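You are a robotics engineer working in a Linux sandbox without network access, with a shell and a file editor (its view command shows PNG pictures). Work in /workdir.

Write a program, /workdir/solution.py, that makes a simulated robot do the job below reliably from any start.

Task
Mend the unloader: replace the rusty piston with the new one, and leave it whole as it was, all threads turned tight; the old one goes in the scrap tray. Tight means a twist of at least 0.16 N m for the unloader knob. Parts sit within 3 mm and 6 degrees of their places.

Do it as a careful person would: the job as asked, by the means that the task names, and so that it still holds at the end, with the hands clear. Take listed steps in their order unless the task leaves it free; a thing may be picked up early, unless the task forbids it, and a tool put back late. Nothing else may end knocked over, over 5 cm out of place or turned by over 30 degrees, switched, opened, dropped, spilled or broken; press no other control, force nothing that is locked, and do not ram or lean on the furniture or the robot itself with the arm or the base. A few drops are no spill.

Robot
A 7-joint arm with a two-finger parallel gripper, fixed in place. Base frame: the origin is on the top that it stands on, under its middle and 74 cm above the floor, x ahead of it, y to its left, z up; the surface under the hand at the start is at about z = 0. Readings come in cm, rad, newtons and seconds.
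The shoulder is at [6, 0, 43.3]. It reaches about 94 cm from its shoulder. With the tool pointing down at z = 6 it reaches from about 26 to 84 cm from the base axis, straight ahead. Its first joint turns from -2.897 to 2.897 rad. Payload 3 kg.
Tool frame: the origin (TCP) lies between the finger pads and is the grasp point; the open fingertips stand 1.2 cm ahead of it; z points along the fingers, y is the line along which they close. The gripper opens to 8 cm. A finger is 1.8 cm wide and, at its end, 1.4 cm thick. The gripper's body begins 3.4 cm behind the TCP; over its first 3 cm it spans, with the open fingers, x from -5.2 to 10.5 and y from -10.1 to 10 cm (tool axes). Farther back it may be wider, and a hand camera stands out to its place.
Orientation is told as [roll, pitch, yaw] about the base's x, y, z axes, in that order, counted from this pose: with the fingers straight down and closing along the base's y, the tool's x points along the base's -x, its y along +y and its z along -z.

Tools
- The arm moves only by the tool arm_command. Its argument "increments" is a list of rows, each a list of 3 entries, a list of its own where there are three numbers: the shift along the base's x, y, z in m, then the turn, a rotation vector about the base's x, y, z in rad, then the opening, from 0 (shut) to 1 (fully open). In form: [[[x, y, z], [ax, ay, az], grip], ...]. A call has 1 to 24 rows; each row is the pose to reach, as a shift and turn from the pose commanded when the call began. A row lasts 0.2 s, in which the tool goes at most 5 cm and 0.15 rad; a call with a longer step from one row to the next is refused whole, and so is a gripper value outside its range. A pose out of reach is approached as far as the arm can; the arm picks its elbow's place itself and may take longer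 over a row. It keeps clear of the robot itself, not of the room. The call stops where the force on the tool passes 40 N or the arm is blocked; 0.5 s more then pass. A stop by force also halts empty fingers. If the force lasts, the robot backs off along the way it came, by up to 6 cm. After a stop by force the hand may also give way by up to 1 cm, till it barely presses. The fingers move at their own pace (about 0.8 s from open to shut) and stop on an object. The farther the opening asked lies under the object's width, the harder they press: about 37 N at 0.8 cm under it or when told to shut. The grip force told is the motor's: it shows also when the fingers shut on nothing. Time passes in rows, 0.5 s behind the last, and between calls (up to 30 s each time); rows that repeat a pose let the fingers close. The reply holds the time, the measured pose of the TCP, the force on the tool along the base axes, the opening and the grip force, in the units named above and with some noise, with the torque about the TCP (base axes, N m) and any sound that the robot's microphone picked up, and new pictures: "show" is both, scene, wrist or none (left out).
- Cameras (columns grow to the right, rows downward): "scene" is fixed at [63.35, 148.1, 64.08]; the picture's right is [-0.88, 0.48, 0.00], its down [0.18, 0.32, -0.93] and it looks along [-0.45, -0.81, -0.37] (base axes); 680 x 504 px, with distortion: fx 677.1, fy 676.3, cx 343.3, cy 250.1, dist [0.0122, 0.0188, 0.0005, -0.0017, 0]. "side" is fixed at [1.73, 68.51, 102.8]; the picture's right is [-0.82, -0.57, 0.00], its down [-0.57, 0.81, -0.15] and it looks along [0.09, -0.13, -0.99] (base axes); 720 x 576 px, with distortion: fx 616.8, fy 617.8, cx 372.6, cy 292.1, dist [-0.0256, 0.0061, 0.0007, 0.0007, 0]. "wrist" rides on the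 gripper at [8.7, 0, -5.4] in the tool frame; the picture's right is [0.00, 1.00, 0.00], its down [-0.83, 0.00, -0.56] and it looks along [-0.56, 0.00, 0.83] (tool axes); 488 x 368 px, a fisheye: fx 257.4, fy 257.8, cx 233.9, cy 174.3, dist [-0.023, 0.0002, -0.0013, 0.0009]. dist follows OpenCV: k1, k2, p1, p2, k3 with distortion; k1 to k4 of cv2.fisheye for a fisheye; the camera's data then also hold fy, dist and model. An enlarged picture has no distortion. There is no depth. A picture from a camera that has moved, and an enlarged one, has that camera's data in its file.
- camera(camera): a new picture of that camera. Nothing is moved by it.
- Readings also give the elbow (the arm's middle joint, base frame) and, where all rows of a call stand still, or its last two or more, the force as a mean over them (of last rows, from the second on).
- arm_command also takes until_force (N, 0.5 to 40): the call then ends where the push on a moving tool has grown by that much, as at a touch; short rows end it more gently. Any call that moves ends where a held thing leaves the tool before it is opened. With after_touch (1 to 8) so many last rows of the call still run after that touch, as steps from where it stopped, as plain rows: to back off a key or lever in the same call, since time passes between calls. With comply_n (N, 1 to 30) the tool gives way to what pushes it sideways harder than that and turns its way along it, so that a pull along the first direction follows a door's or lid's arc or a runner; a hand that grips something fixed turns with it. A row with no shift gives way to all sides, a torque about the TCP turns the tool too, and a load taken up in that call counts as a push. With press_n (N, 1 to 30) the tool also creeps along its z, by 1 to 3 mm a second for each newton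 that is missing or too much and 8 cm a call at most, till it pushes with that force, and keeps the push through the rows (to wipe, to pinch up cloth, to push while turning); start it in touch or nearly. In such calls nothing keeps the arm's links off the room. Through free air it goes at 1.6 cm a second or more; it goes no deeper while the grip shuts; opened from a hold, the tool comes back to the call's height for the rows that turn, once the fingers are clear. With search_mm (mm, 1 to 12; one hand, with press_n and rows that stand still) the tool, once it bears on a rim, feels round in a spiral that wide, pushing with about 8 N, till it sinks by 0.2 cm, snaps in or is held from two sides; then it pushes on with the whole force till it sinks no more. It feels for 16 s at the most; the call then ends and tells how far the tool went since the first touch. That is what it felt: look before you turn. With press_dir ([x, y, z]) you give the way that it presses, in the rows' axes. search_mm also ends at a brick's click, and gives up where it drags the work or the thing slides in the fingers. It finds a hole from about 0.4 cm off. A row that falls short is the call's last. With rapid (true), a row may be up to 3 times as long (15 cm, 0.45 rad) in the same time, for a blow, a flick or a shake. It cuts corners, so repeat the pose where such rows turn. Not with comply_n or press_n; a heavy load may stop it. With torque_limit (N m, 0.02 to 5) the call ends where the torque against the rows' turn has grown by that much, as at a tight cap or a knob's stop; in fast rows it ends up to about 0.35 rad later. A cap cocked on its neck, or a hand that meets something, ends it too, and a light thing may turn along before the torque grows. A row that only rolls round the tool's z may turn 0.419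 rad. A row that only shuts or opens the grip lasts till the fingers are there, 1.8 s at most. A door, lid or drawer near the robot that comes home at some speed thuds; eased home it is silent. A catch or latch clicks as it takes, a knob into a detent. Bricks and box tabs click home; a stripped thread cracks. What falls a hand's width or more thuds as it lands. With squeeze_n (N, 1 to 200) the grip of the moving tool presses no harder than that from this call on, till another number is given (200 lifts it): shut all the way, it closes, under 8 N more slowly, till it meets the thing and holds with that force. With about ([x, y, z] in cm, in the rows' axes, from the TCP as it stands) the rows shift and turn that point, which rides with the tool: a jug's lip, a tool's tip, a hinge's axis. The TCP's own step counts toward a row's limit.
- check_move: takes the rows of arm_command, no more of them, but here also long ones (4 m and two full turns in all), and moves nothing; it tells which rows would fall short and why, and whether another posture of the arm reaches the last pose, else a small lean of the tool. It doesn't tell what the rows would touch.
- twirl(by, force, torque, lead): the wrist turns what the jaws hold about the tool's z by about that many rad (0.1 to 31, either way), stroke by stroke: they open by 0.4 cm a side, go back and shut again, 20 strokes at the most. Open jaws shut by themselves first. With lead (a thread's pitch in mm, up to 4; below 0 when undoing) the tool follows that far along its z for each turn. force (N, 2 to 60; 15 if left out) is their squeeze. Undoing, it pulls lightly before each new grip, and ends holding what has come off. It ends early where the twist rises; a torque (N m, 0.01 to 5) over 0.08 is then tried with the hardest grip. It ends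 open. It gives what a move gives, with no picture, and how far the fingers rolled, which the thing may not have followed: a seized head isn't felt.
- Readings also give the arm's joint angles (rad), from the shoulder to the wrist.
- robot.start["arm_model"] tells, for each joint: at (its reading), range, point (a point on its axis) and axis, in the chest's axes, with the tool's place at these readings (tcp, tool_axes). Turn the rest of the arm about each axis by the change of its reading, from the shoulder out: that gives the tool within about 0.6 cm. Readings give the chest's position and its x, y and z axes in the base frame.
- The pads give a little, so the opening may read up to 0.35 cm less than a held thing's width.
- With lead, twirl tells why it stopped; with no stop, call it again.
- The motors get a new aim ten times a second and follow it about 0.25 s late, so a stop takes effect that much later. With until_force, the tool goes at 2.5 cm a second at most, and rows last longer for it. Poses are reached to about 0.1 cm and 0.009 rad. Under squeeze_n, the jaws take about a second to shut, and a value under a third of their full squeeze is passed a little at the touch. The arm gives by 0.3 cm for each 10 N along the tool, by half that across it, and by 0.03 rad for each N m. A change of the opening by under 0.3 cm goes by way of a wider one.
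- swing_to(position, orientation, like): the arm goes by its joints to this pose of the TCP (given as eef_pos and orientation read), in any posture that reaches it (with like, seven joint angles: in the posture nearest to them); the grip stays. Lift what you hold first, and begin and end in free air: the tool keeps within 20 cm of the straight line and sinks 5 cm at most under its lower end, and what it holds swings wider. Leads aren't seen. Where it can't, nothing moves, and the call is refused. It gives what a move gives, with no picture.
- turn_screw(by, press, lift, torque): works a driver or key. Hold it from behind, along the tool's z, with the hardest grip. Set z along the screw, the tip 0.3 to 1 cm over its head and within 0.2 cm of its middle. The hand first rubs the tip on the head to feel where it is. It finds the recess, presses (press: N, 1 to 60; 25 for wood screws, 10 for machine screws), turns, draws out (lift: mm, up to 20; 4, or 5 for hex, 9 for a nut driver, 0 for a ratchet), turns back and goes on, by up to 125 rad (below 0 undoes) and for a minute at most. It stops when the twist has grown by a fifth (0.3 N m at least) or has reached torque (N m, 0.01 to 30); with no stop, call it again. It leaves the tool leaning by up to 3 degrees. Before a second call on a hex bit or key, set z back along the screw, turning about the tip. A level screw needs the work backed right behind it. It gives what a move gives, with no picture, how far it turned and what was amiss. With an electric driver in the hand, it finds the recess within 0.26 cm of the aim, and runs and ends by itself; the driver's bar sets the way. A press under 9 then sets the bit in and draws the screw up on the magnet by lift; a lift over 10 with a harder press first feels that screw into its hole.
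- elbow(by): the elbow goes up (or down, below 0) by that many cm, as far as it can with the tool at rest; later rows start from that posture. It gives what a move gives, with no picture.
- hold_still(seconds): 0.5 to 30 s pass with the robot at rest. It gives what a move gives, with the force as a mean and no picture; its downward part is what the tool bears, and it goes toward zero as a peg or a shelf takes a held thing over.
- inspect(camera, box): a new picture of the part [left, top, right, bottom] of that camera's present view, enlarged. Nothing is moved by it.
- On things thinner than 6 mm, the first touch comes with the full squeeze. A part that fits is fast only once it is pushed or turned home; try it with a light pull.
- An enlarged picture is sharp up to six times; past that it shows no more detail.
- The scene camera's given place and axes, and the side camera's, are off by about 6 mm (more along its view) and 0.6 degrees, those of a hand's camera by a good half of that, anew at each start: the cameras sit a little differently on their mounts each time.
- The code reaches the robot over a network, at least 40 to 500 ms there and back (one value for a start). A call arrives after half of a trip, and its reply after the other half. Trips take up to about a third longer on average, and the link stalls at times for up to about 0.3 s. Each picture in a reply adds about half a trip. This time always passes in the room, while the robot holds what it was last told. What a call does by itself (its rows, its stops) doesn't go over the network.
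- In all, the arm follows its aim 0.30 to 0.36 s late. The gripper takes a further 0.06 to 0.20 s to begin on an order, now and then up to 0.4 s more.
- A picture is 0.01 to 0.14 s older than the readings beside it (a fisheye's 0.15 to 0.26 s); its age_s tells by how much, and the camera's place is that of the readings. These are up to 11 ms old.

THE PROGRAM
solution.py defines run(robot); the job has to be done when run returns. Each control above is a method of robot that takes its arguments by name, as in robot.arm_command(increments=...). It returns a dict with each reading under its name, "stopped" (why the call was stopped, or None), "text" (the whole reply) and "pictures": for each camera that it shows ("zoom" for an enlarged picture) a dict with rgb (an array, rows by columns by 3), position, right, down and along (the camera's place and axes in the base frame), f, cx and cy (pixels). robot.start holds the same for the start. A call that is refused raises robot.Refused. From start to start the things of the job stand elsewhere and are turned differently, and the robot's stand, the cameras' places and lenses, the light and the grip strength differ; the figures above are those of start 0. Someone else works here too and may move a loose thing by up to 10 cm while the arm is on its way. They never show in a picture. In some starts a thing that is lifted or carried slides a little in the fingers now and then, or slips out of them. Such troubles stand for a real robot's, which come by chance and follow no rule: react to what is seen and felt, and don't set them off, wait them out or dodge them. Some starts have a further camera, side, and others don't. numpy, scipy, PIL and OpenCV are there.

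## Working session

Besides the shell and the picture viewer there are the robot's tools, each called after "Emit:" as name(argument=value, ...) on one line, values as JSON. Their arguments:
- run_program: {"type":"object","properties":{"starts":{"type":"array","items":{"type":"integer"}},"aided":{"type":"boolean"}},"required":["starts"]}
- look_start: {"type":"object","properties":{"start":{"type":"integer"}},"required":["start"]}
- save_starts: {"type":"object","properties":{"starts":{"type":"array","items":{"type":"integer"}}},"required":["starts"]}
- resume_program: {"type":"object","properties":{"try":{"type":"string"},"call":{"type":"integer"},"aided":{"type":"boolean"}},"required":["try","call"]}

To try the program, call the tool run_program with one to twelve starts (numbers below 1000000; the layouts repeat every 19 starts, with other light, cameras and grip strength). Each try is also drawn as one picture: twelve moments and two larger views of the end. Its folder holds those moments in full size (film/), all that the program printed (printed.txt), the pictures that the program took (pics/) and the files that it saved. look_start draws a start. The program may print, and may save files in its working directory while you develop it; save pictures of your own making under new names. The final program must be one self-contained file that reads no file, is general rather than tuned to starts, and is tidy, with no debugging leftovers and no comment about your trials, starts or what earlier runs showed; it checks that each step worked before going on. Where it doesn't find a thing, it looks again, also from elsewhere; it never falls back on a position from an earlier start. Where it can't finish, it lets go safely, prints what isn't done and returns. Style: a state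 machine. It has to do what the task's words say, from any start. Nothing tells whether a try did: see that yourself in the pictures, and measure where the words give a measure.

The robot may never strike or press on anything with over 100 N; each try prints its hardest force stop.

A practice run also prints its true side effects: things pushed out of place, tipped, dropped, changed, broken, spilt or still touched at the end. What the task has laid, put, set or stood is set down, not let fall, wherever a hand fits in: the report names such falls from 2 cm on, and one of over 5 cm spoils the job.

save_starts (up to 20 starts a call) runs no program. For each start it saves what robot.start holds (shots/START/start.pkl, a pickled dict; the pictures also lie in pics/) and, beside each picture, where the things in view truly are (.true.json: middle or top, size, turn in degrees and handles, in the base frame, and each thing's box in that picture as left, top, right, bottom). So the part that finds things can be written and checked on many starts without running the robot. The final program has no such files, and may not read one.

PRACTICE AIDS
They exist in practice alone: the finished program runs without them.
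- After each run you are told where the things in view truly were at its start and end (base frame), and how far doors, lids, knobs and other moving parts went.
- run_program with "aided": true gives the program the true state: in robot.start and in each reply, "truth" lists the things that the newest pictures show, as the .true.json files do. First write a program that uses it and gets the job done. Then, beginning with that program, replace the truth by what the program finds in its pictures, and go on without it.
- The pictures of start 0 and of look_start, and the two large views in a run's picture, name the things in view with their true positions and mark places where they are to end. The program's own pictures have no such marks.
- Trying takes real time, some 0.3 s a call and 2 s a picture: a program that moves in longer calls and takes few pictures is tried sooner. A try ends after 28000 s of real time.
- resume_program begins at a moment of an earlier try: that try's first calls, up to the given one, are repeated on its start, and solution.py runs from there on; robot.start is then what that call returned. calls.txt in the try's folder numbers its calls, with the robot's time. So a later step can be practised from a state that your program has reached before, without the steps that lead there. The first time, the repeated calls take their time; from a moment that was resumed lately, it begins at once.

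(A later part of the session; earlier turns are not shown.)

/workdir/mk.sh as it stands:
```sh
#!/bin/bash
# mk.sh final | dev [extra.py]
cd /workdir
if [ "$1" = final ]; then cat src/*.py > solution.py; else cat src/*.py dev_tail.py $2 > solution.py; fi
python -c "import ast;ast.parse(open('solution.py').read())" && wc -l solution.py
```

```bash
cd /workdir; cat src/c_arm.py src/d_bench.py
```

```text
# ---------------------------------------------------------------- the arm
# A hand pose is [x, y, z, roll, pitch, yaw]; its yaw is never wrapped, so it tells the wrist's turn.

class Trouble(Exception):
    """A move did not go as it should."""


class Slipped(Trouble):
    """The part is no longer in the fingers."""


class Impossible(Exception):
    """The job cannot be finished."""


def hand_at(position, yaw, pitch=0.0, roll=0.0):
    return np.array([*position, roll, pitch, yaw], float)


def shifted(hand, offset):
    return hand + np.r_[offset, 0, 0, 0]


def turn_of(hand):
    return Rotation.from_euler("xyz", hand[3:])


def axes_of(hand):
    return turn_of(hand).as_matrix() @ TOOL_DOWN


def between(start, end, step, turn):
    """Evenly spaced poses after start, up to end."""
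    way = end - start
    count = np.ceil(max(1, np.linalg.norm(way[:3]) / step, np.linalg.norm(way[3:]) / turn))
    return [start + way * (i + 1) / count for i in range(int(count))]


class Linkage:
    """The arm's joints, to foresee its posture."""
    WRIST_TURNS = (-1.4, 2.9)       # yaw beyond the arm's bearing that keeps the last joint free

    def __init__(self, start):
        model = start["arm_model"]
        chest, axes = np.array(start["chest position"]), np.array(start["chest axes"])
        self.zero = np.array(model["at"])
        self.low, self.high = np.array(model["range"]).T
        self.points = chest + np.array(model["point"]) @ axes
        self.axes = unit(np.array(model["axis"]) @ axes)
        self.tcp = np.array(start["eef_pos"], float)
        self.tool = Rotation.from_euler("xyz", start["orientation"]).as_matrix()
        self.shoulder = self.points[0]

    def bearing_of(self, point):
        return bearing(point[:3] - self.shoulder)

    def forward(self, joints):
        """The joints' points and axes, and the tool's place and turn."""
        turns = Rotation.from_rotvec(self.axes * (joints - self.zero)[:, None]).as_matrix()
        turn, offset, points, axes = np.eye(3), np.zeros(3), [], []
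        for point, axis, own in zip(self.points, self.axes, turns):
            points.append(turn @ point + offset)
            axes.append(turn @ axis)
            turn = turn @ own
            offset = points[-1] - turn @ point
        return np.array(points), np.array(axes), turn @ self.tcp + offset, turn @ self.tool

    def solve(self, joints, hand, rounds=3, free=np.ones(7)):
        """The nearest joint angles for a hand pose."""
        wanted = turn_of(hand).as_matrix()
        for _ in range(rounds):
            points, axes, tcp, tool = self.forward(joints)
            error = np.r_[(hand[:3] - tcp) / 30, Rotation.from_matrix(wanted @ tool.T).as_rotvec()]
            effect = np.c_[np.cross(axes, tcp - points) / 30, axes].T * free
            step = effect.T @ np.linalg.solve(effect @ effect.T + 1e-3 * np.eye(6), error)
            joints = joints + step / max(1, 2 * np.abs(step).max())
        return joints

    def upright(self, hand):
        """The posture for a hand pose with the elbow straight above the line of reach."""
        towards = self.bearing_of(hand)
        guess = np.array([towards, 0.5, 0, 2.0, 0, 0.6, towards - hand[5]])
        return self.solve(guess, hand, 8, np.arange(7) != 2)

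    def slack(self, joints, hand):
        """How far the joints are from their ends; below 0 if the pose is not reached."""
        if np.linalg.norm(self.forward(joints)[2] - hand[:3]) > 0.5:
            return -1.0
        margins = np.minimum(joints - self.low, self.high - joints)
        return float(np.min(margins - [0.1, 0.1, 0.1, 0.01, 0.1, 0.1, 0.35]))

    def yaws(self, point, like=None):
        """Comfortable yaws over a point: a fan of them, or the one equal to like."""
        low, high = self.bearing_of(point) + np.array(self.WRIST_TURNS)
        if like is None:
            return np.linspace(low, high, 19)
        middle = (low + high) / 2
        return [yaw for yaw in [middle + wrap(like - middle)] if low - 0.3 < yaw < high + 0.3]


class Arm:
    """Moves the hand, keeps track of the commanded pose, and takes the hand camera's pictures."""

    def __init__(self, robot):
        self.robot = robot
        self.reply = robot.start
        self.linkage = Linkage(robot.start)
        self.aim = np.r_[self.reply["eef_pos"], self.reply["orientation"]]
        untwisted = self.linkage.bearing_of(self.aim) - self.joints[6]
        self.aim[5] = untwisted + wrap(self.aim[5] - untwisted)
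        self.opening = self.width
        self.holding = False
        self.shift, self.cast = np.zeros(3), np.zeros(3)
        self.first_view = robot.start["pictures"]["wrist"]
        self.first_hand = self.hand

    @property
    def hand(self):
        hand = np.r_[self.reply["eef_pos"], self.reply["orientation"]]
        hand[5] = self.aim[5] + wrap(hand[5] - self.aim[5])
        return hand

    @property
    def joints(self):
        return np.array(self.reply["joint angles"])

    @property
    def width(self):
        return self.reply["grip_width"]

    def call(self, name, **arguments):
        try:
            self.reply = getattr(self.robot, name)(**arguments)
        except self.robot.Refused as refusal:
            raise Trouble(f"{name} was refused: {refusal}") from refusal
        return not self.reply["stopped"] and "out of reach" not in self.reply["text"]

    def check_hold(self):
        if self.holding and (self.width < 0.8 or "left the tool" in self.reply["text"]):
            self.holding = False
            raise Slipped("the part left the fingers")

    def rows(self, hands, **options):
        """Goes through these poses; tells whether it got to the end."""
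        back = turn_of(self.aim).inv()
        opening = min(1.0, self.opening / 8)
        rows = [[((hand - self.aim)[:3] / 100).tolist(), (turn_of(hand) * back).as_rotvec().tolist(),
                 opening] for hand in hands]
        done = self.call("arm_command", increments=rows, **options)
        if done:
            self.aim = hands[-1].copy()
        else:
            yaw = self.reply["orientation"][2]
            self.aim = min([self.aim, *hands], key=lambda hand: abs(wrap(hand[5] - yaw)))
            self.aim = self.hand
        self.check_hold()
        return done

    def attempt(self, *route, step=3.5, turn=0.13, hold=0, **options):
        """Follows the route's corners; tells whether it got to the end."""
        hands = [hand for a, b in zip((self.aim, *route), route) for hand in between(a, b, step, turn)]
        hands += [route[-1]] * hold
        each = min(24, int(2.9 / turn)) if abs(route[-1][5] - self.aim[5]) > 2.9 else 24
        return all(self.rows(hands[i:i + each], **options) for i in range(0, len(hands), each))

    def go(self, *route, **options):
        if not self.attempt(*route, **options):
            raise Trouble(f"a move stopped short: {self.reply['stopped'] or 'out of reach'}")

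    def settle(self, hand):
        """Goes to a pose nearby and corrects what the joints' friction leaves."""
        self.go(hand, step=1.5, hold=2)
        for _ in range(3):
            error = hand - self.hand
            if np.linalg.norm(error[:2]) < 0.05 and abs(error[2]) < 0.15:
                break
            self.go(self.aim + 0.8 * error, hold=2)
        self.aim = hand.copy()

    def swing(self, hand):
        """Goes to a pose by the joints, into the upright posture."""
        orientation = [float(angle) for angle in wrap(hand[3:])]
        done = self.call("swing_to", position=hand[:3].tolist(), orientation=orientation,
                         like=self.linkage.upright(hand).tolist())
        self.aim = hand.copy()
        if not done:
            self.aim = self.hand
            raise Trouble("a swing stopped short")
        self.check_hold()

    def open(self, width):
        self.holding = False
        self.opening = min(width, 8.0)
        self.rows([self.aim])

    def shut(self, squeeze):
        self.opening = 0.0
        self.rows([self.aim], squeeze_n=squeeze)

    def rest(self, seconds=0.5):
        self.call("hold_still", seconds=seconds)
        self.check_hold()

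    def foresee(self, hand):
        """The hand camera as it would stand at a hand pose."""
        turn = axes_of(hand) @ axes_of(self.first_hand).T
        view = {key: turn @ self.first_view[key] for key in ("right", "down", "along")}
        view["position"] = hand[:3] + turn @ (self.first_view["position"] - self.first_hand[:3])
        return Picture({**self.first_view, **view}, axes_of(hand), self.shift)

    def look(self):
        data = self.robot.camera(camera="wrist")["pictures"]["wrist"]
        return Picture(data, axes_of(self.hand), self.shift, self.cast)

    def zoom(self, point, radius):
        """An enlarged picture of what lies within radius of a point."""
        view = self.foresee(self.hand)
        half = min(radius * view.scale(point), 150)
        middle = np.clip(view.project(point), half, view.size - half)
        box = [int(edge) for edge in (*(middle - half), *(middle + half))]
        data = self.robot.inspect(camera="wrist", box=box)["pictures"]["zoom"]
        return Picture(data, axes_of(self.hand), self.shift, self.cast)


# ---------------------------------------------------------------- the bench

def solid(low, high, spacing=1.5):
    """Points all over the faces of a box."""
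    points = lattice(*(np.linspace(a, b, int(np.ceil((b - a) / spacing)) + 1)
                       for a, b in zip(low, high)))
    return points[np.any((points == low) | (points == high), axis=1)]


def box_distance(points, low, high):
    beyond = np.maximum(np.subtract(low, points), np.subtract(points, high))
    return np.linalg.norm(np.maximum(beyond, 0), axis=-1) + np.minimum(beyond.max(axis=-1), 0)


@dataclass
class Frame:
    """Where a thing stands on the bench, and which way its length runs."""
    origin: np.ndarray
    yaw: float
    score: float = 0.0

    @property
    def axes(self):
        return np.array([heading(self.yaw), heading(self.yaw + np.pi / 2), UP])

    def outer(self, points):
        return self.origin + np.asarray(points) @ self.axes

    def inner(self, points):
        return (points - self.origin) @ self.axes.T


TRAY_SIZE = np.array([13.0, 10.0, 3.2])
TRAY_FLOOR = 0.4
PLATE_SIZE = np.array([10.0, 8.0, 0.8])
NECK_TOP = 7.9
UNLOADER = (((-2.1, -1.9, 0.8), (2.1, 1.9, 5.6)),       # body, ports and neck, in the plate's frame
            ((-5.2, -1.1, 2.4), (5.2, 1.1, 4.7)),
            ((-1.6, -1.6, 5.6), (1.6, 1.6, NECK_TOP)))
LEAFLET_HALF = 21.0
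LEAFLET_RISE = np.array([0.0, 13.4, 26.5])      # from its foot to its top edge
STAND = np.vstack([solid((-20, -14, 5), (15, 23, 10), 2.5), solid((-1, -7, 10), (13, 7, 30), 2.5)])


def border(size, margin, z):
    """Points round a rectangle that is grown by margin."""
    spots = lattice(np.linspace(-1, 1, 7), np.linspace(-1, 1, 6))
    spots = spots[np.abs(spots).max(axis=1) == 1] * (size[:2] / 2 + margin)
    return np.c_[spots, np.full(len(spots), z)]


def on_leaflet(across, up):
    spots = lattice(across, up)
    return np.outer(spots[:, 0], EAST) + np.outer(spots[:, 1], LEAFLET_RISE)


# What is seen on and round a thing: (points in its frame, colour, whether they have that colour).
TRAY_LOOK = ((np.vstack([border(TRAY_SIZE, -0.6, z) for z in (0, TRAY_SIZE[2])]), "orange", True),
             (np.vstack([border(TRAY_SIZE, 0.7, z) for z in (0, TRAY_SIZE[2])]), "orange", False))
PLATE_LOOK = ((border(PLATE_SIZE, -0.4, PLATE_SIZE[2]), "grey", True),
              (border(PLATE_SIZE, 0.6, PLATE_SIZE[2]), "grey", False))
ACROSS = np.linspace(1 - LEAFLET_HALF, LEAFLET_HALF - 1, 8)
LEAFLET_LOOK = ((on_leaflet(ACROSS, [0.1, 0.35, 0.65]), "white", True),
                (on_leaflet(ACROSS, [0.04]), "wood", False),
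                (on_leaflet(ACROSS, [0]) - 1.2 * NORTH, "wood", True),
                (on_leaflet([-LEAFLET_HALF - 1.5, LEAFLET_HALF + 1.5], [0, 0.1, 0.2]), "wood", True))


def fit_frame(look, pictures, places, least):
    """The frame, near one of the places (x, y, yaw), where a thing's look is best matched."""
    def score(trials):
        x, y, yaw = trials.T[:, :, None]
        origin, total = x[..., None] * EAST + y[..., None] * NORTH, 1.0
        for points, colour, present in look:
            world = (origin + points[:, :1] * heading(yaw) + points[:, 1:2] * heading(yaw + np.pi / 2)
                     + points[:, 2:] * UP)
            seen = np.array([picture.shows(world) for picture in pictures])
            fits = np.array([picture.sample(picture.colour(colour), world) for picture in pictures])
            fits = fits if present else 1 - fits
            total = total * np.sum(seen * fits, axis=(0, 2)) / (np.sum(seen, axis=(0, 2)) + 3)
        return total

    def refine(place):
        scale = np.array([1.5, 1.5, 0.12])
        best, value = climb(lambda trials, _: score(place + trials * scale), 3, (0, 0))
        return (value, *(place + best * scale))

    found = max(refine(place) for place in places[np.argsort(-score(places))[:3]])
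    value, x, y, yaw = max(found, refine(np.add(found[1:], [0, 0, np.pi / 2])))
    return Frame(np.array([x, y, 0]), yaw, value) if value > least else None


def places_round(middle, reach):
    steps = np.arange(-reach, reach + 1, 3.0)
    return lattice(middle[0] + steps, middle[1] + steps, np.arange(6) * np.pi / 6)


class Bench:
    """A map round the unloader: its plate, the tray, the leaflet, bare wood and other things."""
    CELL, SPAN = 0.5, 48

    def __init__(self, axis, pictures):
        self.axis = at_height(axis, 0)
        self.plate = fit_frame(PLATE_LOOK, pictures, places_round(self.axis, 0), 0.15)
        self.tray = fit_frame(TRAY_LOOK, pictures, places_round(self.axis, 39), 0.4)
        away, distance, aside = lattice(np.radians(np.arange(0, 360, 10)), np.arange(6, 40, 2.0),
                                        np.arange(-28, 29, 4)).T
        feet = (self.axis + distance[:, None] * heading(away)
                + aside[:, None] * heading(away - np.pi / 2))
        self.leaflet = fit_frame(LEAFLET_LOOK, pictures, np.c_[feet[:, :2], away - np.pi / 2], 0.2)

        steps = np.arange(-self.SPAN, self.SPAN, self.CELL)
        self.grid = self.axis + lattice(steps, steps, [0]).reshape(len(steps), len(steps), 3)
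        self.wood = np.any([picture.shows(self.grid)
                            & (picture.sample(picture.colour("wood"), self.grid) > 0.5)
                            for picture in pictures], axis=0) & ~self.under_leaflet(self.grid)
        known = self.under_leaflet(self.grid, 3) | (apart(self.grid, self.axis) < 9)
        if self.tray:
            known |= self.in_tray(self.grid, -4)
        self.bulky = ndimage.binary_opening(~self.wood & ~known, np.ones((6, 6)))

    def cell(self, points):
        index = np.round((points - self.grid[0, 0])[..., :2] / self.CELL).astype(int)
        return tuple(np.moveaxis(np.clip(index, 0, len(self.grid) - 1), -1, 0))

    def under_leaflet(self, points, margin=0.0):
        if self.leaflet is None:
            return np.zeros(points.shape[:-1], bool)
        local = self.leaflet.inner(points)
        return (abs(local[..., 0]) < LEAFLET_HALF + margin) & (local[..., 1] > -margin)

    def in_tray(self, points, margin=0.0):
        return np.all(abs(self.tray.inner(points)[..., :2]) < TRAY_SIZE[:2] / 2 - margin, axis=-1)

    def on_plate(self, points, margin=0.0):
        return np.all(abs(self.plate.inner(points)[..., :2]) < PLATE_SIZE[:2] / 2 - margin, axis=-1)

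    def in_unloader(self, points):
        local = self.plate.inner(points)
        return np.any([box_distance(local, *box) < 0.3 for box in UNLOADER], axis=0)

    def level(self, points):
        """The height of what a part rests on at these places."""
        return np.where(self.on_plate(points), PLATE_SIZE[2], self.in_tray(points) * TRAY_FLOOR)

    def room(self, points):
        """How far these places are from anything but bare wood."""
        free = self.wood & ~self.in_tray(self.grid, -0.5) & ~self.on_plate(self.grid, -0.5)
        return self.CELL * ndimage.distance_transform_edt(free)[self.cell(points)]

    def obstacles(self):
        """Points on everything that stays in its place."""
        walls = solid(TRAY_SIZE * [-0.5, -0.5, 0], TRAY_SIZE * [0.5, 0.5, 1], 0.8)
        walls = self.tray.outer(walls)
        clouds = [STAND, walls[~self.in_tray(walls, 0.1)],
                  self.grid[::4, ::4][self.bulky[::4, ::4]] + 5.5 * UP,
                  self.plate.outer(solid(PLATE_SIZE * [-0.5, -0.5, 0], PLATE_SIZE * [0.5, 0.5, 1], 1)),
                  *(self.plate.outer(solid(*box, 1)) for box in UNLOADER)]
        if self.leaflet:
            board = on_leaflet(np.linspace(-LEAFLET_HALF, LEAFLET_HALF, 22), np.linspace(0, 1, 16))
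            wall = lattice(np.arange(-45, 46, 5), [LEAFLET_RISE[1] + 6], np.arange(5, 70, 5))
            clouds += [self.leaflet.outer(board), self.leaflet.outer(wall)]
        return np.vstack(clouds)
```

```bash
cd /workdir; cat src/e_plan.py
```

```text
# ---------------------------------------------------------------- parts, grasps and routes

@dataclass(eq=False)
class Part:
    name: str
    shape: Shape
    patch: tuple            # colour, least and most area of the patch that gives it away
    grip: float             # height of the grasp above its foot
    squeeze: float
    seat: float             # height of its foot in the unloader
    entry: float            # height of what it has to clear on its way in
    pose: Pose = None       # None while it is in the hand or lost
    last_seen: np.ndarray = None

    def standing(self, foot):
        return Pose(foot + self.shape.length / 2 * UP)

    @property
    def safe_tilt(self):
        """Let go with less tilt than this, it rights itself."""
        return 0.45 * np.arctan(2 * self.shape.radius / self.shape.length)


@dataclass
class Hold:
    """A part's middle and axis in the tool's frame."""
    part: Part
    centre: np.ndarray
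    axis: np.ndarray

    @classmethod
    def of(cls, part, pose, hand):
        axes = axes_of(hand)
        return cls(part, (pose.centre - hand[:3]) @ axes, pose.axis @ axes)

    def pose(self, hand):
        axes = axes_of(hand)
        return Pose(hand[:3] + axes @ self.centre, axes @ self.axis)

    @property
    def endwise(self):
        return abs(self.axis[1]) > 0.7

    @property
    def width(self):
        return self.part.shape.length if self.endwise else 2 * self.part.shape.radius

    @property
    def opening(self):
        return min(8.0, self.width + 2.2)

    def resting(self, spot, yaw, pitch):
        """The hand pose that rests the part on a spot."""
        pose = self.pose(hand_at((0, 0, 0), yaw, pitch))
        return hand_at(spot + self.part.shape.half_height(pose.axis) * UP - pose.centre, yaw, pitch)

    def pitch_for(self, tilt, level):
        """The pitch that comes nearest to a tilt of the part with the hand off the bench,
        and what is then missing."""
        lean = np.arctan2(-self.axis[0], -self.axis[2])
        wanted = 0.0 if self.endwise else wrap(tilt - lean)
        for pitch in np.linspace(np.clip(wanted, -1.2, 1.2), 0, 40):
            if headroom(self.resting(level * UP, 0, pitch), level) > 0:
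                break
        return pitch, np.pi / 2 - abs(tilt) if self.endwise else abs(wanted - pitch)

    def can_stand(self):
        return self.pitch_for(0.0, 0.0)[1] < self.part.safe_tilt


# The hand in the tool's frame, on the side of positive y: boxes, and balls as (x, y, z, radius).
HAND_BOXES = (((-2.6, -1, -10), (2.6, 10.3, -3.4)), ((-5.4, -1, -7.3), (-2.6, 2.5, -3.3)),
              ((2.6, -1, -8.6), (8.0, 0.6, -5.5)))
HAND_BALLS = np.array([[8.7, 0, -5.4, 1.9], [0, 0, -13, 5.5], [0, 0, -20, 6.5]])
HAND_CORNERS = np.array([[-0.9, 0, 1.2, 0.12], [0.9, 0, 1.2, 0.12], [-5.3, 0, -3.3, 0.4],
                         [8.7, 0, -5.4, 2.3], [0, 0, -13, 6.5]])


def headroom(hand, level=0.0):
    """How far the hand could sink before it comes too near the level."""
    return np.min(hand[2] + HAND_CORNERS[:, :3] @ axes_of(hand)[2] - HAND_CORNERS[:, 3]) - level


class Planner:
    """Chooses hand poses and routes that keep the arm clear of what is on the bench."""

    def __init__(self, arm, bench, parts):
        self.arm, self.linkage, self.bench, self.parts = arm, arm.linkage, bench, parts

    def cloud(self, without=None):
        return np.vstack([self.bench.obstacles()] + [part.shape.skin(part.pose) for part in self.parts
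                                                     if part.pose and part is not without])

    def clearance(self, hand, cloud, opening, hold=None, joints=None):
        """The least distance of the hand, its load and the forearm from the cloud."""
        axes = axes_of(hand)
        near = cloud[np.linalg.norm(cloud - hand[:3], axis=1) < 30]
        local = (np.vstack([near, hand[:3] - 30 * UP]) - hand[:3]) @ axes
        half = opening / 2
        fingers = (((-0.9, half, -0.8), (0.9, half + 1.4, 1.2)),
                   ((-1.0, half, -3.4), (1.0, half + 2.6, -0.8)))
        folded = np.c_[local[:, 0], abs(local[:, 1]), local[:, 2]]
        gaps = [box_distance(folded, *box).min() for box in HAND_BOXES + fingers]
        gaps += [np.linalg.norm(local - ball[:3], axis=1).min() - ball[3] for ball in HAND_BALLS]
        if hold:
            along = dot(local - hold.centre, hold.axis)
            aside = np.linalg.norm(local - hold.centre - along * hold.axis, axis=1)
            size = np.array([hold.part.shape.radius, hold.part.shape.length / 2])
            gaps.append(box_distance(np.c_[aside, along], -size, size).min())
        if joints is not None:
            points = self.linkage.forward(joints)[0]
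            gaps += [np.linalg.norm(cloud - point, axis=1).min() - 8
                     for point in np.linspace(points[3], points[4], 5)]
        return min(gaps)

    def merit(self, hand, cloud, opening, hold=None, enough=2.5):
        """How good a pose is: its clearance up to enough, less for strain and for turning."""
        joints = self.linkage.upright(hand)
        slack = self.linkage.slack(joints, hand)
        if slack < 0:
            return -20.0
        gap = self.clearance(hand, cloud, opening, hold, joints)
        return (min(gap, enough) + 3 * min(gap - 0.3, 0) + 2 * min(slack - 0.2, 0)
                - 0.1 * abs(hand[5] - self.arm.aim[5]))

    def grasps(self, part, pose):
        """Hand poses that could take hold of a part."""
        shape, axis = part.shape, pose.axis
        if abs(axis[2]) > 0.85:
            upper = axis * np.sign(axis[2])
            point = pose.centre + (part.grip - shape.length / 2) * upper
            for yaw in [*self.linkage.yaws(point), *self.linkage.yaws(point, self.arm.aim[5])]:
                ahead, left, up = Frame(point, yaw).axes @ upper
                for extra in (0,) if axis[2] > 0 else (-0.5, 0.75):
                    yield hand_at(point, yaw, np.arctan2(ahead, up) + extra, -np.arcsin(left))
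            return
        level = max(0.0, pose.centre[2] - shape.half_height(axis) - 0.1, self.bench.level(pose.centre))
        for quarter in range(4):
            point = pose.centre + (quarter % 2 == 0) * (part.grip - 0.3 - shape.length / 2) * axis
            for yaw in self.linkage.yaws(point, bearing(axis) + quarter * np.pi / 2):
                for pitch in np.linspace(-0.56, 0.88, 19):
                    hand = hand_at(point, yaw, pitch)
                    lift = max(-headroom(hand, level), 0.3 * (shape.radius - 1))
                    for more in (0, 0.4):
                        if lift + more < 0.85 + 0.4 * (shape.radius - 1):
                            yield shifted(hand, (lift + more) * UP)

    def best_grasp(self, part, pose, to_stand):
        """The best grasp and its merit; to_stand favours one from which the part can be stood up."""
        cloud = self.cloud(without=part)
        options = [(-20.0, None)]
        for hand in self.grasps(part, pose):
            hold = Hold.of(part, pose, hand)
            merit = self.merit(hand, cloud, hold.opening, enough=2.5 if pose.tilt < 0.5 else 1.0)
            if pose.tilt > 0.5:
                missing = hold.pitch_for(0.0, 0.0)[1]
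                if to_stand and missing < part.safe_tilt:
                    merit += 1.5 - 2 * missing
                else:
                    merit -= 0.3 * abs(hand[4]) + 0.3 * hold.endwise
                merit -= 0.5 * (hand[2] - pose.centre[2])
            options.append((merit, hand))
        return max(options, key=lambda option: option[0])

    def spots(self):
        """Places on bare wood for putting a part down, the best first."""
        bench = self.bench
        spots = bench.grid[::4, ::4].reshape(-1, 3)
        distance, reach = apart(spots, bench.axis), apart(spots, self.linkage.shoulder)
        room = bench.room(spots)
        for part in self.parts:
            if part.pose and apart(part.pose.centre, bench.axis) > 3:
                room = np.minimum(room, apart(spots, part.pose.centre) - 3.5)
        merit = np.minimum(room, 8) - 0.25 * distance
        merit[(room < 3.5) | (distance < 11) | (reach < 33) | (reach > 72)] = -np.inf
        chosen = []
        while len(chosen) < 10 and np.isfinite(merit.max()):
            chosen.append(spots[np.argmax(merit)])
            merit[apart(spots, chosen[-1]) < 5] = -np.inf
        return chosen

    def put_downs(self, hold, spots, level, upright):
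        """Hand poses that set a held part on the spots, as (merit, pose), the best first."""
        tilts = (0.0,) if upright else (np.pi / 2, -np.pi / 2)
        pitch = min((hold.pitch_for(tilt, level) for tilt in tilts), key=lambda p: p[1] + 0.1 * abs(p[0]))[0]
        cloud, options = self.cloud(), []
        for rank, spot in enumerate(spots):
            for yaw in self.linkage.yaws(spot):
                hand = hold.resting(at_height(spot, level), yaw, pitch)
                options.append((self.merit(hand, cloud, hold.opening, hold) - 0.1 * rank, hand))
        return sorted(options, key=lambda option: -option[0])

    def viewpoints(self, point, count, heights, aside=0.0):
        """Hand poses, far apart in yaw, from which the camera has a free sight of a point."""
        cloud, options = self.cloud(), []
        screens = cloud[np.linalg.norm(cloud - point, axis=1) > 3]
        for yaw in self.linkage.yaws(point):
            for z in heights:
                hand = hand_at(at_height(point - aside * heading(yaw), z), yaw)
                sight = np.linspace(point, hand[:3] + axes_of(hand) @ HAND_BALLS[0, :3], 12)
                free = np.linalg.norm(screens[:, None] - sight, axis=-1).min()
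                merit = self.merit(hand, cloud, 8.0)
                if merit > 1:
                    options.append((merit + 2 * min(free, 1.5) - 0.1 * z, hand))
                    break
        chosen = []
        while options and len(chosen) < count:
            chosen.append(max(options, key=lambda option: option[0])[1])
            options = [option for option in options if abs(option[1][5] - chosen[-1][5]) > 0.9]
        return sorted(chosen, key=lambda hand: abs(hand[5] - self.arm.aim[5]))

    def route(self, goal, hold=None):
        """Corners of a way to the goal: up, across and down, no higher than it has to be."""
        start, cloud = self.arm.aim, self.cloud()
        opening = self.arm.width

        def gap(hand, joints=None):
            low = hold.part.shape.skin(hold.pose(hand))[:, 2].min() if hold else np.inf
            return min(self.clearance(hand, cloud, opening, hold, joints), headroom(hand), low)

        needed = min(1.8, gap(start) - 0.1, gap(goal) - 0.1)
        best = (-np.inf, None)
        for top in np.arange(max(start[2], goal[2]), 38, 2.5):
            for leave, arrive in ((0, 1), (0, 0.5), (0.5, 1), (0, 0.25), (0.75, 1)):
                corners = [start + (goal - start) * share for share in (leave, arrive)]
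                for corner in corners:
                    corner[2] = top
                corners, least, joints = [start, *corners, goal], np.inf, self.arm.joints
                for hand in (h for a, b in zip(corners, corners[1:]) for h in between(a, b, 2, 0.25)):
                    joints = self.linkage.solve(joints, hand, 2)
                    reached = self.linkage.slack(joints, hand) > -0.05
                    least = min(least, gap(hand, joints) if reached else -np.inf)
                    if least < min(needed, best[0]) or not reached:
                        break
                corners = [b for a, b in zip(corners, corners[1:]) if abs(b - a).max() > 1e-6]
                if least >= needed:
                    return corners or [goal]
                best = max(best, (least, corners), key=lambda option: option[0])
        if best[0] < min(needed, 0.3):
            raise Trouble("no free way there")
        return best[1]
```

```bash
cd /workdir; cat src/f_job.py
```

```text
# ---------------------------------------------------------------- the job

PITCH = 0.15            # of the knob's thread
THREAD = 0.6            # how far the knob goes down on it
TIGHT = 0.33            # the twist to end with, in N m
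STROKE = (-0.7, 2.4)    # the wrist's turn in one stroke, beyond the arm's bearing
HOVER = 5.5             # height of the hand over a grasp while it looks at the part
SURE = 0.4              # score from which a fit counts as the part


class Job:
    """The state machine: each state is a method that returns the next one, or None at the end."""

    def __init__(self, robot):
        self.robot, self.arm = robot, Arm(robot)
        self.knob = Part("knob", KNOB, ("deep red", 3, 45), 4.3, 25, 6.8 + THREAD, 12.0)
        self.spring = Part("spring", SPRING, ("yellow", 1.2, 12), 1.9, 15, 9.2, 10.4)
        self.old = Part("rusty piston", OLD_PISTON, ("brown", 1.2, 14), 4.0, 25, 5.4, NECK_TOP)
        self.new = Part("new piston", NEW_PISTON, ("green", 0.02, 1.5), 4.0, 25, 5.4, NECK_TOP)
        self.parts = (self.knob, self.spring, self.old, self.new)
        self.steps = [(self.new, "bench"), (self.knob, "bench"), (self.spring, "bench"),
                      (self.old, "tray"), (self.new, "unloader"), (self.spring, "unloader"),
                      (self.knob, "unloader")]
        self.axis = self.bench = self.planner = self.hold = self.seen_in_hand = None
        self.screwed_on, self.tight, self.tries = True, False, 0

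    @property
    def part(self):
        return self.steps[0][0]

    @property
    def goal(self):
        return self.steps[0][1]

    def run(self):
        state, troubles = self.find_unloader, 0
        try:
            while state:
                try:
                    state = state()
                except Trouble as trouble:
                    print(f"{state.__name__}: {trouble}")
                    troubles += 1
                    if troubles > 12 or self.planner is None:
                        raise Impossible(str(trouble)) from trouble
                    state = self.recover
        except Impossible as reason:
            self.give_up(reason)

    # ---- states: getting to know the bench

    def find_unloader(self):
        """Finds the red knob in the first pictures, else by looking round, and goes over it."""
        arm = self.arm
        arm.cast = Picture(arm.first_view).wood_cast()
        arm.open(8.0)
        pictures = [Picture(data) for data in self.robot.start["pictures"].values()]
        home = at_height(arm.aim, 34)
        reach, towards = apart(home, arm.linkage.shoulder), arm.linkage.bearing_of(home)
        for turn in (0, 0.4, -0.4, 0.8, -0.8, None):
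            guesses = [pose for picture in pictures for pose in self.knobs_in(picture)]
            for guess in sorted(guesses, key=lambda pose: -pose.score)[:2]:
                self.fly(at_height(guess.centre, 33))
                seen = [pose for pose in self.knobs_in(arm.look()) if apart(pose.centre, guess.centre) < 12]
                if seen:
                    self.knob.pose = max(seen, key=lambda pose: pose.score)
                    return self.survey
            if turn is not None:
                self.fly(at_height(arm.linkage.shoulder + reach * heading(towards + turn), 34))
                pictures = [arm.look(), Picture(self.robot.camera(camera="scene")["pictures"]["scene"])]
        raise Impossible("the unloader was not found")

    def survey(self):
        """Maps the bench from above, then measures the unloader's axis and the camera's mount."""
        arm, knob = self.arm, self.knob
        yaws = arm.linkage.yaws(knob.pose.centre)[::6]
        wide, close = [], []
        for yaw in yaws:
            arm.swing(hand_at(at_height(knob.pose.centre, 30), yaw))
            arm.rest()
            wide.append(arm.look())
        knob.pose = fit(KNOB, wide, knob.pose, [EAST, NORTH], stages=(0.6, 0.3))
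        if knob.pose.score < SURE:
            raise Impossible("what was taken for the unloader is none")
        for yaw in yaws[::-1]:
            arm.go(hand_at(at_height(knob.pose.centre, 17.5), yaw), hold=2)
            close.append(arm.zoom(knob.pose.centre, 4.5))
        knob.pose, arm.shift = fit_mount(KNOB, close, knob.pose)
        for picture in wide:
            picture.eye = picture.eye + picture.tool @ arm.shift
        self.axis = at_height(knob.pose.centre, 0)
        self.bench = Bench(self.axis, wide)
        for turn in (-1.0, 1.0, 2.5):
            if self.bench.tray is None or self.bench.plate is None:
                self.fly(self.axis + 33 * UP + 10 * heading(arm.linkage.bearing_of(self.axis) + 2 * turn))
                wide.append(arm.look())
                self.bench = Bench(self.axis, wide)
        if self.bench.tray is None or self.bench.plate is None:
            raise Impossible("the scrap tray or the unloader's plate was not found")
        for part in (self.spring, self.old):
            part.pose = part.standing(self.axis + part.seat * UP)
        self.new.last_seen = self.axis
        self.planner = Planner(arm, self.bench, self.parts)
        return self.locate

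    # ---- states: one step, which takes one part to its goal

    def locate(self):
        """Sees where the step's part is now, and from that decides what is to do."""
        part = self.part
        self.tries += 1
        if self.tries > 9:
            raise Impossible(f"the {part.name} would not go to the {self.goal}")
        if not (part.pose and self.confirm(part)):
            self.search(part)
        if self.place_of(part) == self.goal and (part.pose.tilt < 0.15 or self.goal == "tray"):
            print(f"the {part.name} is at the {self.goal}")
            self.steps.pop(0)
            self.tries = 0
            return self.locate if self.steps else self.tighten
        if part is self.knob and self.screwed_on:
            return self.unscrew
        return self.pick_up

    def unscrew(self):
        """Turns the knob off stroke by stroke, always with a slight pull, till it lifts."""
        arm, knob = self.arm, self.knob
        low, high = arm.linkage.bearing_of(self.axis) + np.array(STROKE)
        foot = knob.pose.centre[2] - KNOB.length / 2
        for _ in range(13):
            hand = hand_at(self.axis + (foot + knob.grip) * UP, low)
            arm.open(5.4)
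            arm.go(np.r_[arm.aim[:5], low], turn=0.4)
            arm.settle(hand)
            arm.shut(knob.squeeze)
            self.check_width(2 * KNOB.radius)
            near_end = foot > knob.seat - 0.15
            arm.go(shifted(arm.aim, (0.25 if near_end else 0.13) * UP))
            arm.go(np.r_[arm.aim[:5], high], turn=0.4)
            foot = min(foot + PITCH * (high - low) / (2 * np.pi), knob.seat)
            knob.pose = knob.standing(self.axis + foot * UP)
            hand[2], hand[5] = foot + knob.grip, high
            if near_end and arm.attempt(shifted(hand, 1.2 * UP), step=0.3, until_force=5):
                self.screwed_on = False
                self.take(Hold.of(knob, knob.pose, hand))
                return self.lift
        raise Impossible("the knob does not come off")

    def pick_up(self):
        """Grasps the part, if it is still where it was seen."""
        arm, part = self.arm, self.part
        _, hand = self.planner.best_grasp(part, part.pose, self.goal != "tray")
        if hand is None:
            raise Impossible(f"the {part.name} is out of reach")
        hold = Hold.of(part, part.pose, hand)
        arm.open(hold.opening)
        self.travel(shifted(hand, HOVER * UP))
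        arm.settle(shifted(hand, HOVER * UP))
        arm.go(shifted(hand, 0.0 * UP), step=0.5, until_force=6)
        arm.settle(hand)
        seen = fit(part.shape, [self.zoom_on(part, part.pose)], part.pose, [0.2 * EAST, 0.2 * NORTH])
        if seen.score < 0.6 * SURE or apart(seen.centre, part.pose.centre) > 0.45:
            raise Trouble(f"the {part.name} is not between the fingers")
        hold = Hold.of(part, part.pose, arm.hand)
        hold.centre[1] = 0
        arm.shut(part.squeeze)
        self.check_width(hold.width)
        self.take(hold)
        return self.lift

    def lift(self):
        """Draws the part straight out of, or off, what it rests on."""
        arm, hold = self.arm, self.hold
        pose = hold.pose(arm.aim)
        foot = pose.centre[2] - hold.part.shape.half_height(pose.axis)
        rise = hold.part.entry + 1.5 - foot if apart(pose.centre, self.axis) < 1.5 else 2.0
        arm.go(shifted(arm.aim, max(rise, 1.0) * UP), step=0.5, until_force=8)
        return self.carry

    def carry(self):
        if self.goal == "tray":
            return self.put_in_tray
        straight = abs(np.arctan2(self.hold.axis[0], -self.hold.axis[2])) < 0.3 and not self.hold.endwise
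        return self.insert if self.goal == "unloader" and straight else self.put_on_bench

    def put_on_bench(self):
        """Stands the part on bare wood; if this grasp can't, lays it where the next one can."""
        planner, hold = self.planner, self.hold
        upright = hold.can_stand()
        spots = planner.spots()
        while spots:
            options = planner.put_downs(hold, spots[:5], 0.0, upright)
            if not upright:
                options = [(merit + planner.best_grasp(hold.part, hold.pose(hand), True)[0], hand)
                           for merit, hand in options[:36:3]]
            hand = max(options, key=lambda option: option[0])[1]
            spot = at_height(hold.pose(hand).centre, 0)
            self.travel(shifted(hand, 3.0 * UP))
            if self.is_bare(spot):
                self.set_down(spot, hand[5], 0.0, upright)
                return self.locate
            spots = [other for other in spots if apart(other, spot) > 1]
        raise Impossible("there is no room on the bench")

    def put_in_tray(self):
        """Sets the part on the tray's floor, after a fresh look at the tray."""
        bench, hold = self.bench, self.hold
        upright = hold.can_stand() and abs(hold.pitch_for(0.0, 0.0)[0]) < 0.3
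        for _ in range(4):
            spots = bench.tray.outer(lattice([-3.2, 0, 3.2] if upright else [-2, 0, 2], [0], [0]))
            spots = sorted(spots, key=lambda spot: apart(spot, self.axis))
            hand = self.planner.put_downs(hold, spots, TRAY_FLOOR, upright)[0][1]
            spot = at_height(hold.pose(hand).centre, TRAY_FLOOR)
            self.travel(shifted(hand, 4.0 * UP))
            tray = self.see_tray()
            if tray is None:
                self.seek_tray()
                continue
            bench.tray = tray
            if bench.in_tray(spot, 2.4 if upright else 3.8):
                self.set_down(spot, hand[5], TRAY_FLOOR, upright)
                return self.locate
        raise Trouble("the tray is not where it was seen")

    def insert(self):
        """Lowers the part along the unloader's axis; if it stops on a rim, feels for the way in."""
        arm, part = self.arm, self.hold.part
        low, high = arm.linkage.bearing_of(self.axis) + np.array(STROKE)
        yaw = np.clip(arm.aim[5], low, high)
        seat, clear = self.axis + part.seat * UP, (part.entry - part.seat + 0.8) * UP

        def seated():
            return self.hold.resting(seat, yaw, self.hold.pitch_for(0.0, 0.0)[0])

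        self.travel(shifted(seated(), clear + UP))
        for _ in range(3):
            self.review_hold()
            arm.settle(shifted(seated(), clear))
            arm.attempt(shifted(seated(), -0.8 * UP), step=0.4, until_force=4)
            if arm.hand[2] > seated()[2] + 0.4:
                arm.attempt(arm.aim, hold=5, press_n=9, search_mm=4)
                arm.aim = arm.hand
            if arm.hand[2] < seated()[2] + 0.4:
                self.let_go(part.standing(seat))
                return self.locate
            arm.go(shifted(arm.aim, (seated()[2] - arm.aim[2]) * UP + clear + UP), step=0.5)
        print(f"the {part.name} does not go in from this grasp")
        return self.put_on_bench

    # ---- states: the end

    def tighten(self):
        """Runs the knob down with a light grip, then turns it tight by the felt twist."""
        arm, knob = self.arm, self.knob
        low, high = arm.linkage.bearing_of(self.axis) + np.array(STROKE)
        foot = knob.pose.centre[2] - KNOB.length / 2
        self.screwed_on = True

        def take_hold(yaw, squeeze):
            arm.open(5.4)
            arm.go(np.r_[arm.aim[:5], yaw], turn=0.4)
            arm.settle(hand_at(self.axis + (foot + knob.grip) * UP, yaw))
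            arm.shut(squeeze)
            self.check_width(2 * KNOB.radius)

        for _ in range(13):
            take_hold(high, 8)
            arm.go(shifted(arm.aim, -0.1 * UP))
            if not arm.attempt(np.r_[arm.aim[:5], low], turn=0.3, torque_limit=0.1):
                break
            foot = max(foot - PITCH * (high - low) / (2 * np.pi), knob.seat - THREAD)
        take_hold(low + 2.0, knob.squeeze)
        arm.rest()
        slack, twist = arm.reply["torque"][2], 0.0
        while twist < TIGHT and arm.aim[5] > low:
            arm.go(arm.aim - [0, 0, 0, 0, 0, np.clip(0.45 * (TIGHT - twist), 0.03, 0.12)], hold=2)
            twist = abs(arm.reply["torque"][2] - slack)
        self.tight = twist >= TIGHT
        print(f"the knob took a twist of {twist:.2f} N m")
        arm.open(6.4)
        arm.go(shifted(arm.aim, HOVER * UP), step=1.5, hold=2)
        return self.check_knob

    def check_knob(self):
        """The knob is done if it is tight and sits as low as it did at first."""
        knob = self.knob
        home = knob.standing(self.axis + (knob.seat - THREAD) * UP)
        knob.pose = fit(KNOB, [self.zoom_on(knob, home)], home, [0.4 * UP])
        proud = knob.pose.centre[2] - home.centre[2]
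        if self.tight and proud < 0.2:
            return self.finish
        self.tries += 1
        if self.tries > 3:
            raise Impossible("the knob does not go home")
        if self.tight or proud > THREAD - 0.15:
            self.tight = False
            self.steps = [(knob, "bench"), (self.spring, "unloader"), (knob, "unloader")]
            return self.locate
        return self.tighten

    def finish(self):
        self.travel(hand_at(at_height(self.axis, 24), self.arm.aim[5]))
        print("done: the new piston is in, the knob is tight and the rusty piston is in the tray")

    def recover(self):
        """Backs off upward, then goes on with the part in the hand or looks for it."""
        arm = self.arm
        if self.hold and not arm.holding:
            self.hold.part.last_seen, self.hold = at_height(arm.hand, 0), None
        if not arm.holding:
            arm.rest(2.0)
            arm.open(min(8.0, max(4.0, arm.width + 1.5)))
        arm.attempt(shifted(arm.aim, HOVER * UP), step=0.5, until_force=15)
        if arm.holding:
            return self.carry
        return self.locate if self.steps else self.check_knob

    def give_up(self, reason):
        """Sets down what is held, takes the hand away and tells what is left."""
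        arm = self.arm
        try:
            if arm.holding:
                arm.attempt(shifted(arm.aim, -arm.aim[2] * UP), step=0.5, until_force=3)
            arm.open(min(8.0, arm.width + 2))
            arm.attempt(hand_at(at_height(arm.aim, max(arm.aim[2], 22)), *arm.aim[:2:-1]), until_force=15)
        except Trouble as trouble:
            print(f"while backing off: {trouble}")
        left = [f"{part.name} to the {goal}" for part, goal in self.steps] + ["tightening the knob"]
        print(f"stopped, as {reason}; not done: {', '.join(left)}")

    # ---- moving

    def fly(self, point):
        """Goes to a point high above everything on the bench."""
        arm = self.arm
        turn = np.clip(arm.aim[5] - arm.linkage.bearing_of(arm.aim), 0.0, 1.6)
        arm.go(hand_at(at_height(arm.aim, max(point[2], arm.aim[2])), arm.aim[5]))
        arm.go(hand_at(point, arm.linkage.bearing_of(point) + turn), hold=2)

    def travel(self, hand):
        self.arm.go(*self.planner.route(hand, self.hold), hold=2)

    def check_width(self, width):
        if abs(self.arm.width - width) > 0.5:
            raise Trouble(f"the fingers closed to {self.arm.width} cm, not to {width:.1f}")

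    def take(self, hold):
        self.hold, hold.part.pose, self.arm.holding = hold, None, True
        self.seen_in_hand = self.see_hold()

    def set_down(self, spot, yaw, level, upright):
        """Lowers the held part onto a spot till it touches, and lets go."""
        arm = self.arm
        self.review_hold()
        hold = self.hold
        tilts = (0.0,) if upright else (np.pi / 2, -np.pi / 2)
        pitch = min((hold.pitch_for(tilt, level)[0] for tilt in tilts), key=lambda p: abs(p - arm.aim[4]))
        hand = hold.resting(spot, yaw, pitch)
        arm.go(shifted(hand, 1.5 * UP), step=1.5)
        if arm.attempt(shifted(hand, -1.2 * UP), step=0.4, until_force=3):
            raise Trouble("the part did not touch down")
        pose = hold.pose(arm.hand)
        foot = at_height(pose.centre - hold.part.shape.length / 2 * pose.axis, level)
        self.let_go(hold.part.standing(foot) if upright else pose)

    def let_go(self, pose):
        arm, hold = self.arm, self.hold
        arm.open(hold.opening)
        hold.part.pose, self.hold = pose, None
        rise = min(HOVER, max(z for z in np.arange(2, 7) if z < 3 or self.reaches(shifted(arm.aim, z * UP))))
        arm.go(shifted(arm.aim, rise * UP), step=1.5, hold=2)

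    def reaches(self, hand):
        linkage = self.arm.linkage
        return linkage.slack(linkage.solve(self.arm.joints, hand, 4), hand) > 0

    # ---- looking

    def knobs_in(self, picture):
        """Poses of what looks like the knob on its unloader, within the arm's reach."""
        height = self.knob.seat - THREAD + KNOB.length / 2
        poses = [fit(KNOB, [picture], Pose(point), [1.5 * EAST, 1.5 * NORTH], stages=(0.6, 0.4))
                 for point in picture.blobs(*self.knob.patch, height)
                 if 25 < apart(point, self.arm.linkage.shoulder) < 80]
        return [pose for pose in poses if pose.score > 0.6]

    def zoom_on(self, part, pose):
        return self.arm.zoom(pose.centre, part.shape.length / 2 + 1.5)

    def see_hold(self):
        """The held part's pose in the tool's frame, as the camera shows it."""
        hand, part = self.arm.hand, self.hold.part
        pose, (ahead, side, along) = self.hold.pose(hand), axes_of(hand).T
        seen = fit(part.shape, [self.zoom_on(part, pose)], pose, [0.2 * ahead, 0.05 * side, 0.4 * along],
                   [0.08 * np.cross(side, pose.axis)])
        return Hold.of(part, seen, hand)

    def review_hold(self):
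        """Takes into account how the part has slid since it was last seen in the fingers."""
        before, now = self.seen_in_hand, self.see_hold()
        slide, turn = (now.centre - before.centre) * [1, 0, 1], (now.axis - before.axis) * [1, 0, 1]
        if np.linalg.norm(slide) > 0.25 or np.linalg.norm(turn) > 0.1:
            print(f"the {now.part.name} has slid by {np.linalg.norm(slide):.1f} cm in the fingers")
            self.hold = Hold(now.part, self.hold.centre + slide, unit(self.hold.axis + turn))
            self.seen_in_hand = now

    def is_bare(self, spot):
        """Whether the camera shows wood on the near side of a spot and beside it."""
        picture = self.arm.look()
        points = spot + 3.0 * heading(self.arm.aim[5] + np.pi + np.linspace(-1.3, 1.3, 12))
        return np.mean(picture.sample(picture.colour("wood"), points)) > 0.5

    def see_tray(self):
        return fit_frame(TRAY_LOOK, [self.arm.look()], places_round(self.bench.tray.origin, 15), 0.4)

    def seek_tray(self):
        for hand in self.planner.viewpoints(self.axis, 4, (24, 28, 32)):
            self.travel(hand)
            tray = self.see_tray()
            if tray:
                self.bench.tray = tray
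                return
        raise Impossible("the scrap tray is gone")

    def place_of(self, part):
        pose = part.pose
        if apart(pose.centre, self.axis) < 0.5 and pose.tilt < 0.15:
            foot = pose.centre[2] - part.shape.length / 2
            if -0.4 - THREAD * (part is self.knob) < foot - part.seat < 0.4:
                return "unloader"
        if self.bench.in_tray(pose.centre, 0.5) and pose.centre[2] < 3.5:
            return "tray"
        return "bench" if self.bench.room(pose.centre) > 1.5 else "astray"

    def confirm(self, part):
        """Looks from near by whether the part still stands where it is expected."""
        expected = part.pose
        part.last_seen = expected.centre
        if expected.tilt > 0.15:
            return False
        view = self.arm.foresee(self.arm.hand)
        slant = np.arctan2(apart(view.eye, expected.centre), view.eye[2] - expected.centre[2])
        if apart(self.arm.aim, expected.centre) > 1.5 or not 0.45 < slant < 1.0 or abs(self.arm.aim[4]) > 0.2:
            _, hand = self.planner.best_grasp(part, expected, True)
            if hand is None:
                return False
            self.travel(shifted(hand, HOVER * UP))
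        picture = self.zoom_on(part, expected)
        if apart(expected.centre, self.axis) < 0.5:
            seen = fit(part.shape, [picture], expected, [0.3 * UP])
            least = 0.16 if part is self.new else 0.75 * SURE
        else:
            seen, least = fit(part.shape, [picture], expected, [0.5 * EAST, 0.5 * NORTH]), SURE
        part.pose = seen if seen.score > least else None
        return part.pose is not None

    def guesses(self, part, middle, reach):
        """Poses in which a part could rest round a place: on the bench, or on the unloader."""
        shape = part.shape
        steps = np.arange(-reach, reach + 0.1, 0.5)
        spots = at_height(middle, 0) + lattice(steps, steps, [0])
        ways = np.vstack([UP, -UP, heading(np.arange(12) * np.pi / 6)])
        axes = np.tile(ways, (len(spots), 1))
        spots = np.repeat(spots, len(ways), axis=0)
        centres = spots + (self.bench.level(spots) + shape.half_height(axes))[:, None] * UP
        free = ~self.bench.in_unloader(centres)
        centres, axes = centres[free], axes[free]
        if apart(middle, self.axis) < reach + 4:
            perches = self.axis + lattice([-0.5, 0, 0.5], [-0.5, 0, 0.5],
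                                          np.arange(part.seat, part.entry + 0.3, 0.4) + shape.length / 2)
            centres, axes = np.vstack([centres, perches]), np.vstack([axes, np.tile(UP, (len(perches), 1))])
        return centres, axes

    def sightings(self, part, picture):
        """Poses that the part may have, going by the patches of its colour in a picture."""
        bench, poses = self.bench, []
        others = [other.pose.centre for other in self.parts if other.pose]
        spots = [spot for spot in picture.blobs(*part.patch, part.shape.radius + 0.4)
                 if apart(spot, self.axis) < 45 and not bench.under_leaflet(spot, -2)
                 and not bench.bulky[bench.cell(spot)]]
        for spot in sorted(spots, key=lambda spot: apart(spot, part.last_seen))[:5]:
            if all(apart(spot, pose.centre) > 3 for pose in poses):
                closer = picture if picture.scale(spot) > 16 else self.arm.zoom(spot, 6)
                poses.append(fit_any(part.shape, [closer], *self.guesses(part, spot, 2.0), tries=3))
        return [pose for pose in poses if pose.score > 0.75 * SURE]

    def examine(self, part, middle, reach):
        """Measures the part's whole pose from several sides; tells whether it is there."""
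        pictures = []
        for hand in self.planner.viewpoints(middle, 3, middle[2] + np.array([10, 13, 16, 20, 25])):
            self.travel(hand)
            pictures.append(self.arm.zoom(middle, part.shape.length / 2 + 1.5 + reach))
        if len(pictures) < 2:
            return False
        pose = fit_any(part.shape, pictures, *self.guesses(part, middle, reach))
        if apart(pose.centre, self.axis) > 1.5 and self.bench.in_unloader(pose.centre):
            return False
        if part is self.spring and pose.axis[2] < 0:
            pose.axis = -pose.axis
        if pose.tilt < 0.1:
            pose.axis = UP
        part.pose = pose if pose.score > 0.85 * SURE else None
        return part.pose is not None

    def search(self, part):
        """Looks for a part from more and more places, till it is found."""
        arm, near, part.pose = self.arm, at_height(part.last_seen, 0), None
        rings = [near] + [near + 14 * heading(turn) for turn in np.arange(4) * np.pi / 2]
        for number, middle in enumerate(rings):
            for hand in self.planner.viewpoints(middle, 1 if number else 4, (24, 28, 32)):
                self.travel(hand)
                if part.shape.rings:
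                    spots = middle + 13 * heading(hand[5] + np.array([0, -1.1, 1.1]))
                    poses = [pose for spot in spots for pose in self.sightings(part, arm.zoom(spot, 11))]
                else:
                    poses = self.sightings(part, arm.look())
                for pose in sorted(poses, key=lambda pose: -pose.score)[:2]:
                    part.pose = pose
                    if self.confirm(part) or self.examine(part, pose.centre, 1.5):
                        return
            if number == 0 and apart(near, self.axis) < 15 and self.examine(part, self.axis + 4 * UP, 6.5):
                return
        raise Impossible(f"the {part.name} was not found")


def run(robot):
    Job(robot).run()
```

```bash
cd /workdir; ./mk.sh dev; cat dv.py dl.py lg.py mont.py
```

```text
1533 solution.py
import sys,time
from dl import *
from mont import mont
import os
SRC=[f for f in sorted(glob.glob('/workdir/src/*.py'))]
for f in SRC: exec(compile(open(f).read(),f,'exec'))
RUNS=sorted(glob.glob('runs/012*'))+sorted(glob.glob('runs/011*'))
def toolR(e): return Rotation.from_euler('xyz',e['state']['orientation']).as_matrix()@TOOL_DOWN
def P(e,shift=np.zeros(3),cast=np.zeros(3),cam=None):
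    d=pic(e,cam); p=Picture(d,toolR(e),shift,cast); p.rgb=d['rgb']; return p
def tr(e,n): return np.array(e['truth'][n]['centre'],float)
def draw(p,shape,pose,up=1,im=None):
    if im is None: im=cv2.resize(p.rgb[...,::-1].copy(),None,fx=up,fy=up,interpolation=cv2.INTER_CUBIC)
    pts,ac,c,pl=shape.edges(pose.centre[None],pose.axis[None],p.eye)
    for u,a,b in zip(p.project(pts[0]),c[0,:,0],pl[0,:,0]):
        if a>0.05 or b>0.04: cv2.circle(im,tuple((((u+.5)*up-.5)*16).astype(int)),20,(255,255,0) if a>0.05 else (255,0,255),-1,16,4)
    return im
import pickle,cv2,numpy as np,glob
def load(d):
    L=pickle.load(open(d+'/log.pkl','rb')); last=None; seen={}
    for i,e in enumerate(L):
        r=e['reply']; e['i']=i
        if 'eef_pos' in r: last=r
        e['state']=last
        for t in r.get('truth',[]): seen[t['name']]=t
        e['truth']=dict(seen)
    return L
def pic(e,cam=None):
    P=e['reply']['pictures']; p=dict(P[cam or next(iter(P))]); p['rgb']=cv2.imdecode(p.pop('png'),1); return p
def tagged(L,tag): return [e for e in L if e['tag'].startswith(tag) and e['reply']['pictures']]
import sys,pickle,numpy as np
L=pickle.load(open(sys.argv[1]+'/log.pkl','rb'))
a,b=(int(sys.argv[2]),int(sys.argv[3])) if len(sys.argv)>2 else (0,999)
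for i,e in enumerate(L):
    r=e['reply']
    if not a<=i<=b or 'eef_pos' not in r: continue
    ar={k:v for k,v in e['args'].items() if k!='increments'}
    ex=[l for l in r['text'].split('\n') if not l.startswith(('t:','eef','orie','ft_f','mean f','torque','grip_','joint','elbow','chest','stops so','hardest'))]
    print(i,e['name'][:5],ar or '',r['t'],r['eef_pos'],round(r['orientation'][2],2),'w',r['grip_width'],r['grip_force'],'q',np.round(r['joint angles'],1).tolist(),' | '.join(ex)[:200])
import sys, cv2, numpy as np
def mont(files, out, cols=3, w=520, labels=None):
    ims=[]
    for i,f in enumerate(files):
        im=cv2.imread(f) if isinstance(f,str) else f
        h=int(w*0.76)
        s=min(w/im.shape[1],h/im.shape[0])
        im=cv2.resize(im,None,fx=s,fy=s,interpolation=cv2.INTER_AREA if s<1 else cv2.INTER_CUBIC)
        c=np.zeros((h,w,3),np.uint8); c[:im.shape[0],:im.shape[1]]=im[:h,:w]
        lab=labels[i] if labels else (f[-28:] if isinstance(f,str) else str(i))
        cv2.putText(c,lab,(3,14),0,0.45,(0,0,0),3);cv2.putText(c,lab,(3,14),0,0.45,(0,255,255),1)
        ims.append(c)
    while len(ims)%cols: ims.append(np.zeros_like(ims[0]))
    cv2.imwrite(out,np.vstack([np.hstack(ims[i:i+cols]) for i in range(0,len(ims),cols)]))
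if __name__=='__main__':
    mont(sys.argv[4:],sys.argv[1],int(sys.argv[2]),int(sys.argv[3]))
```

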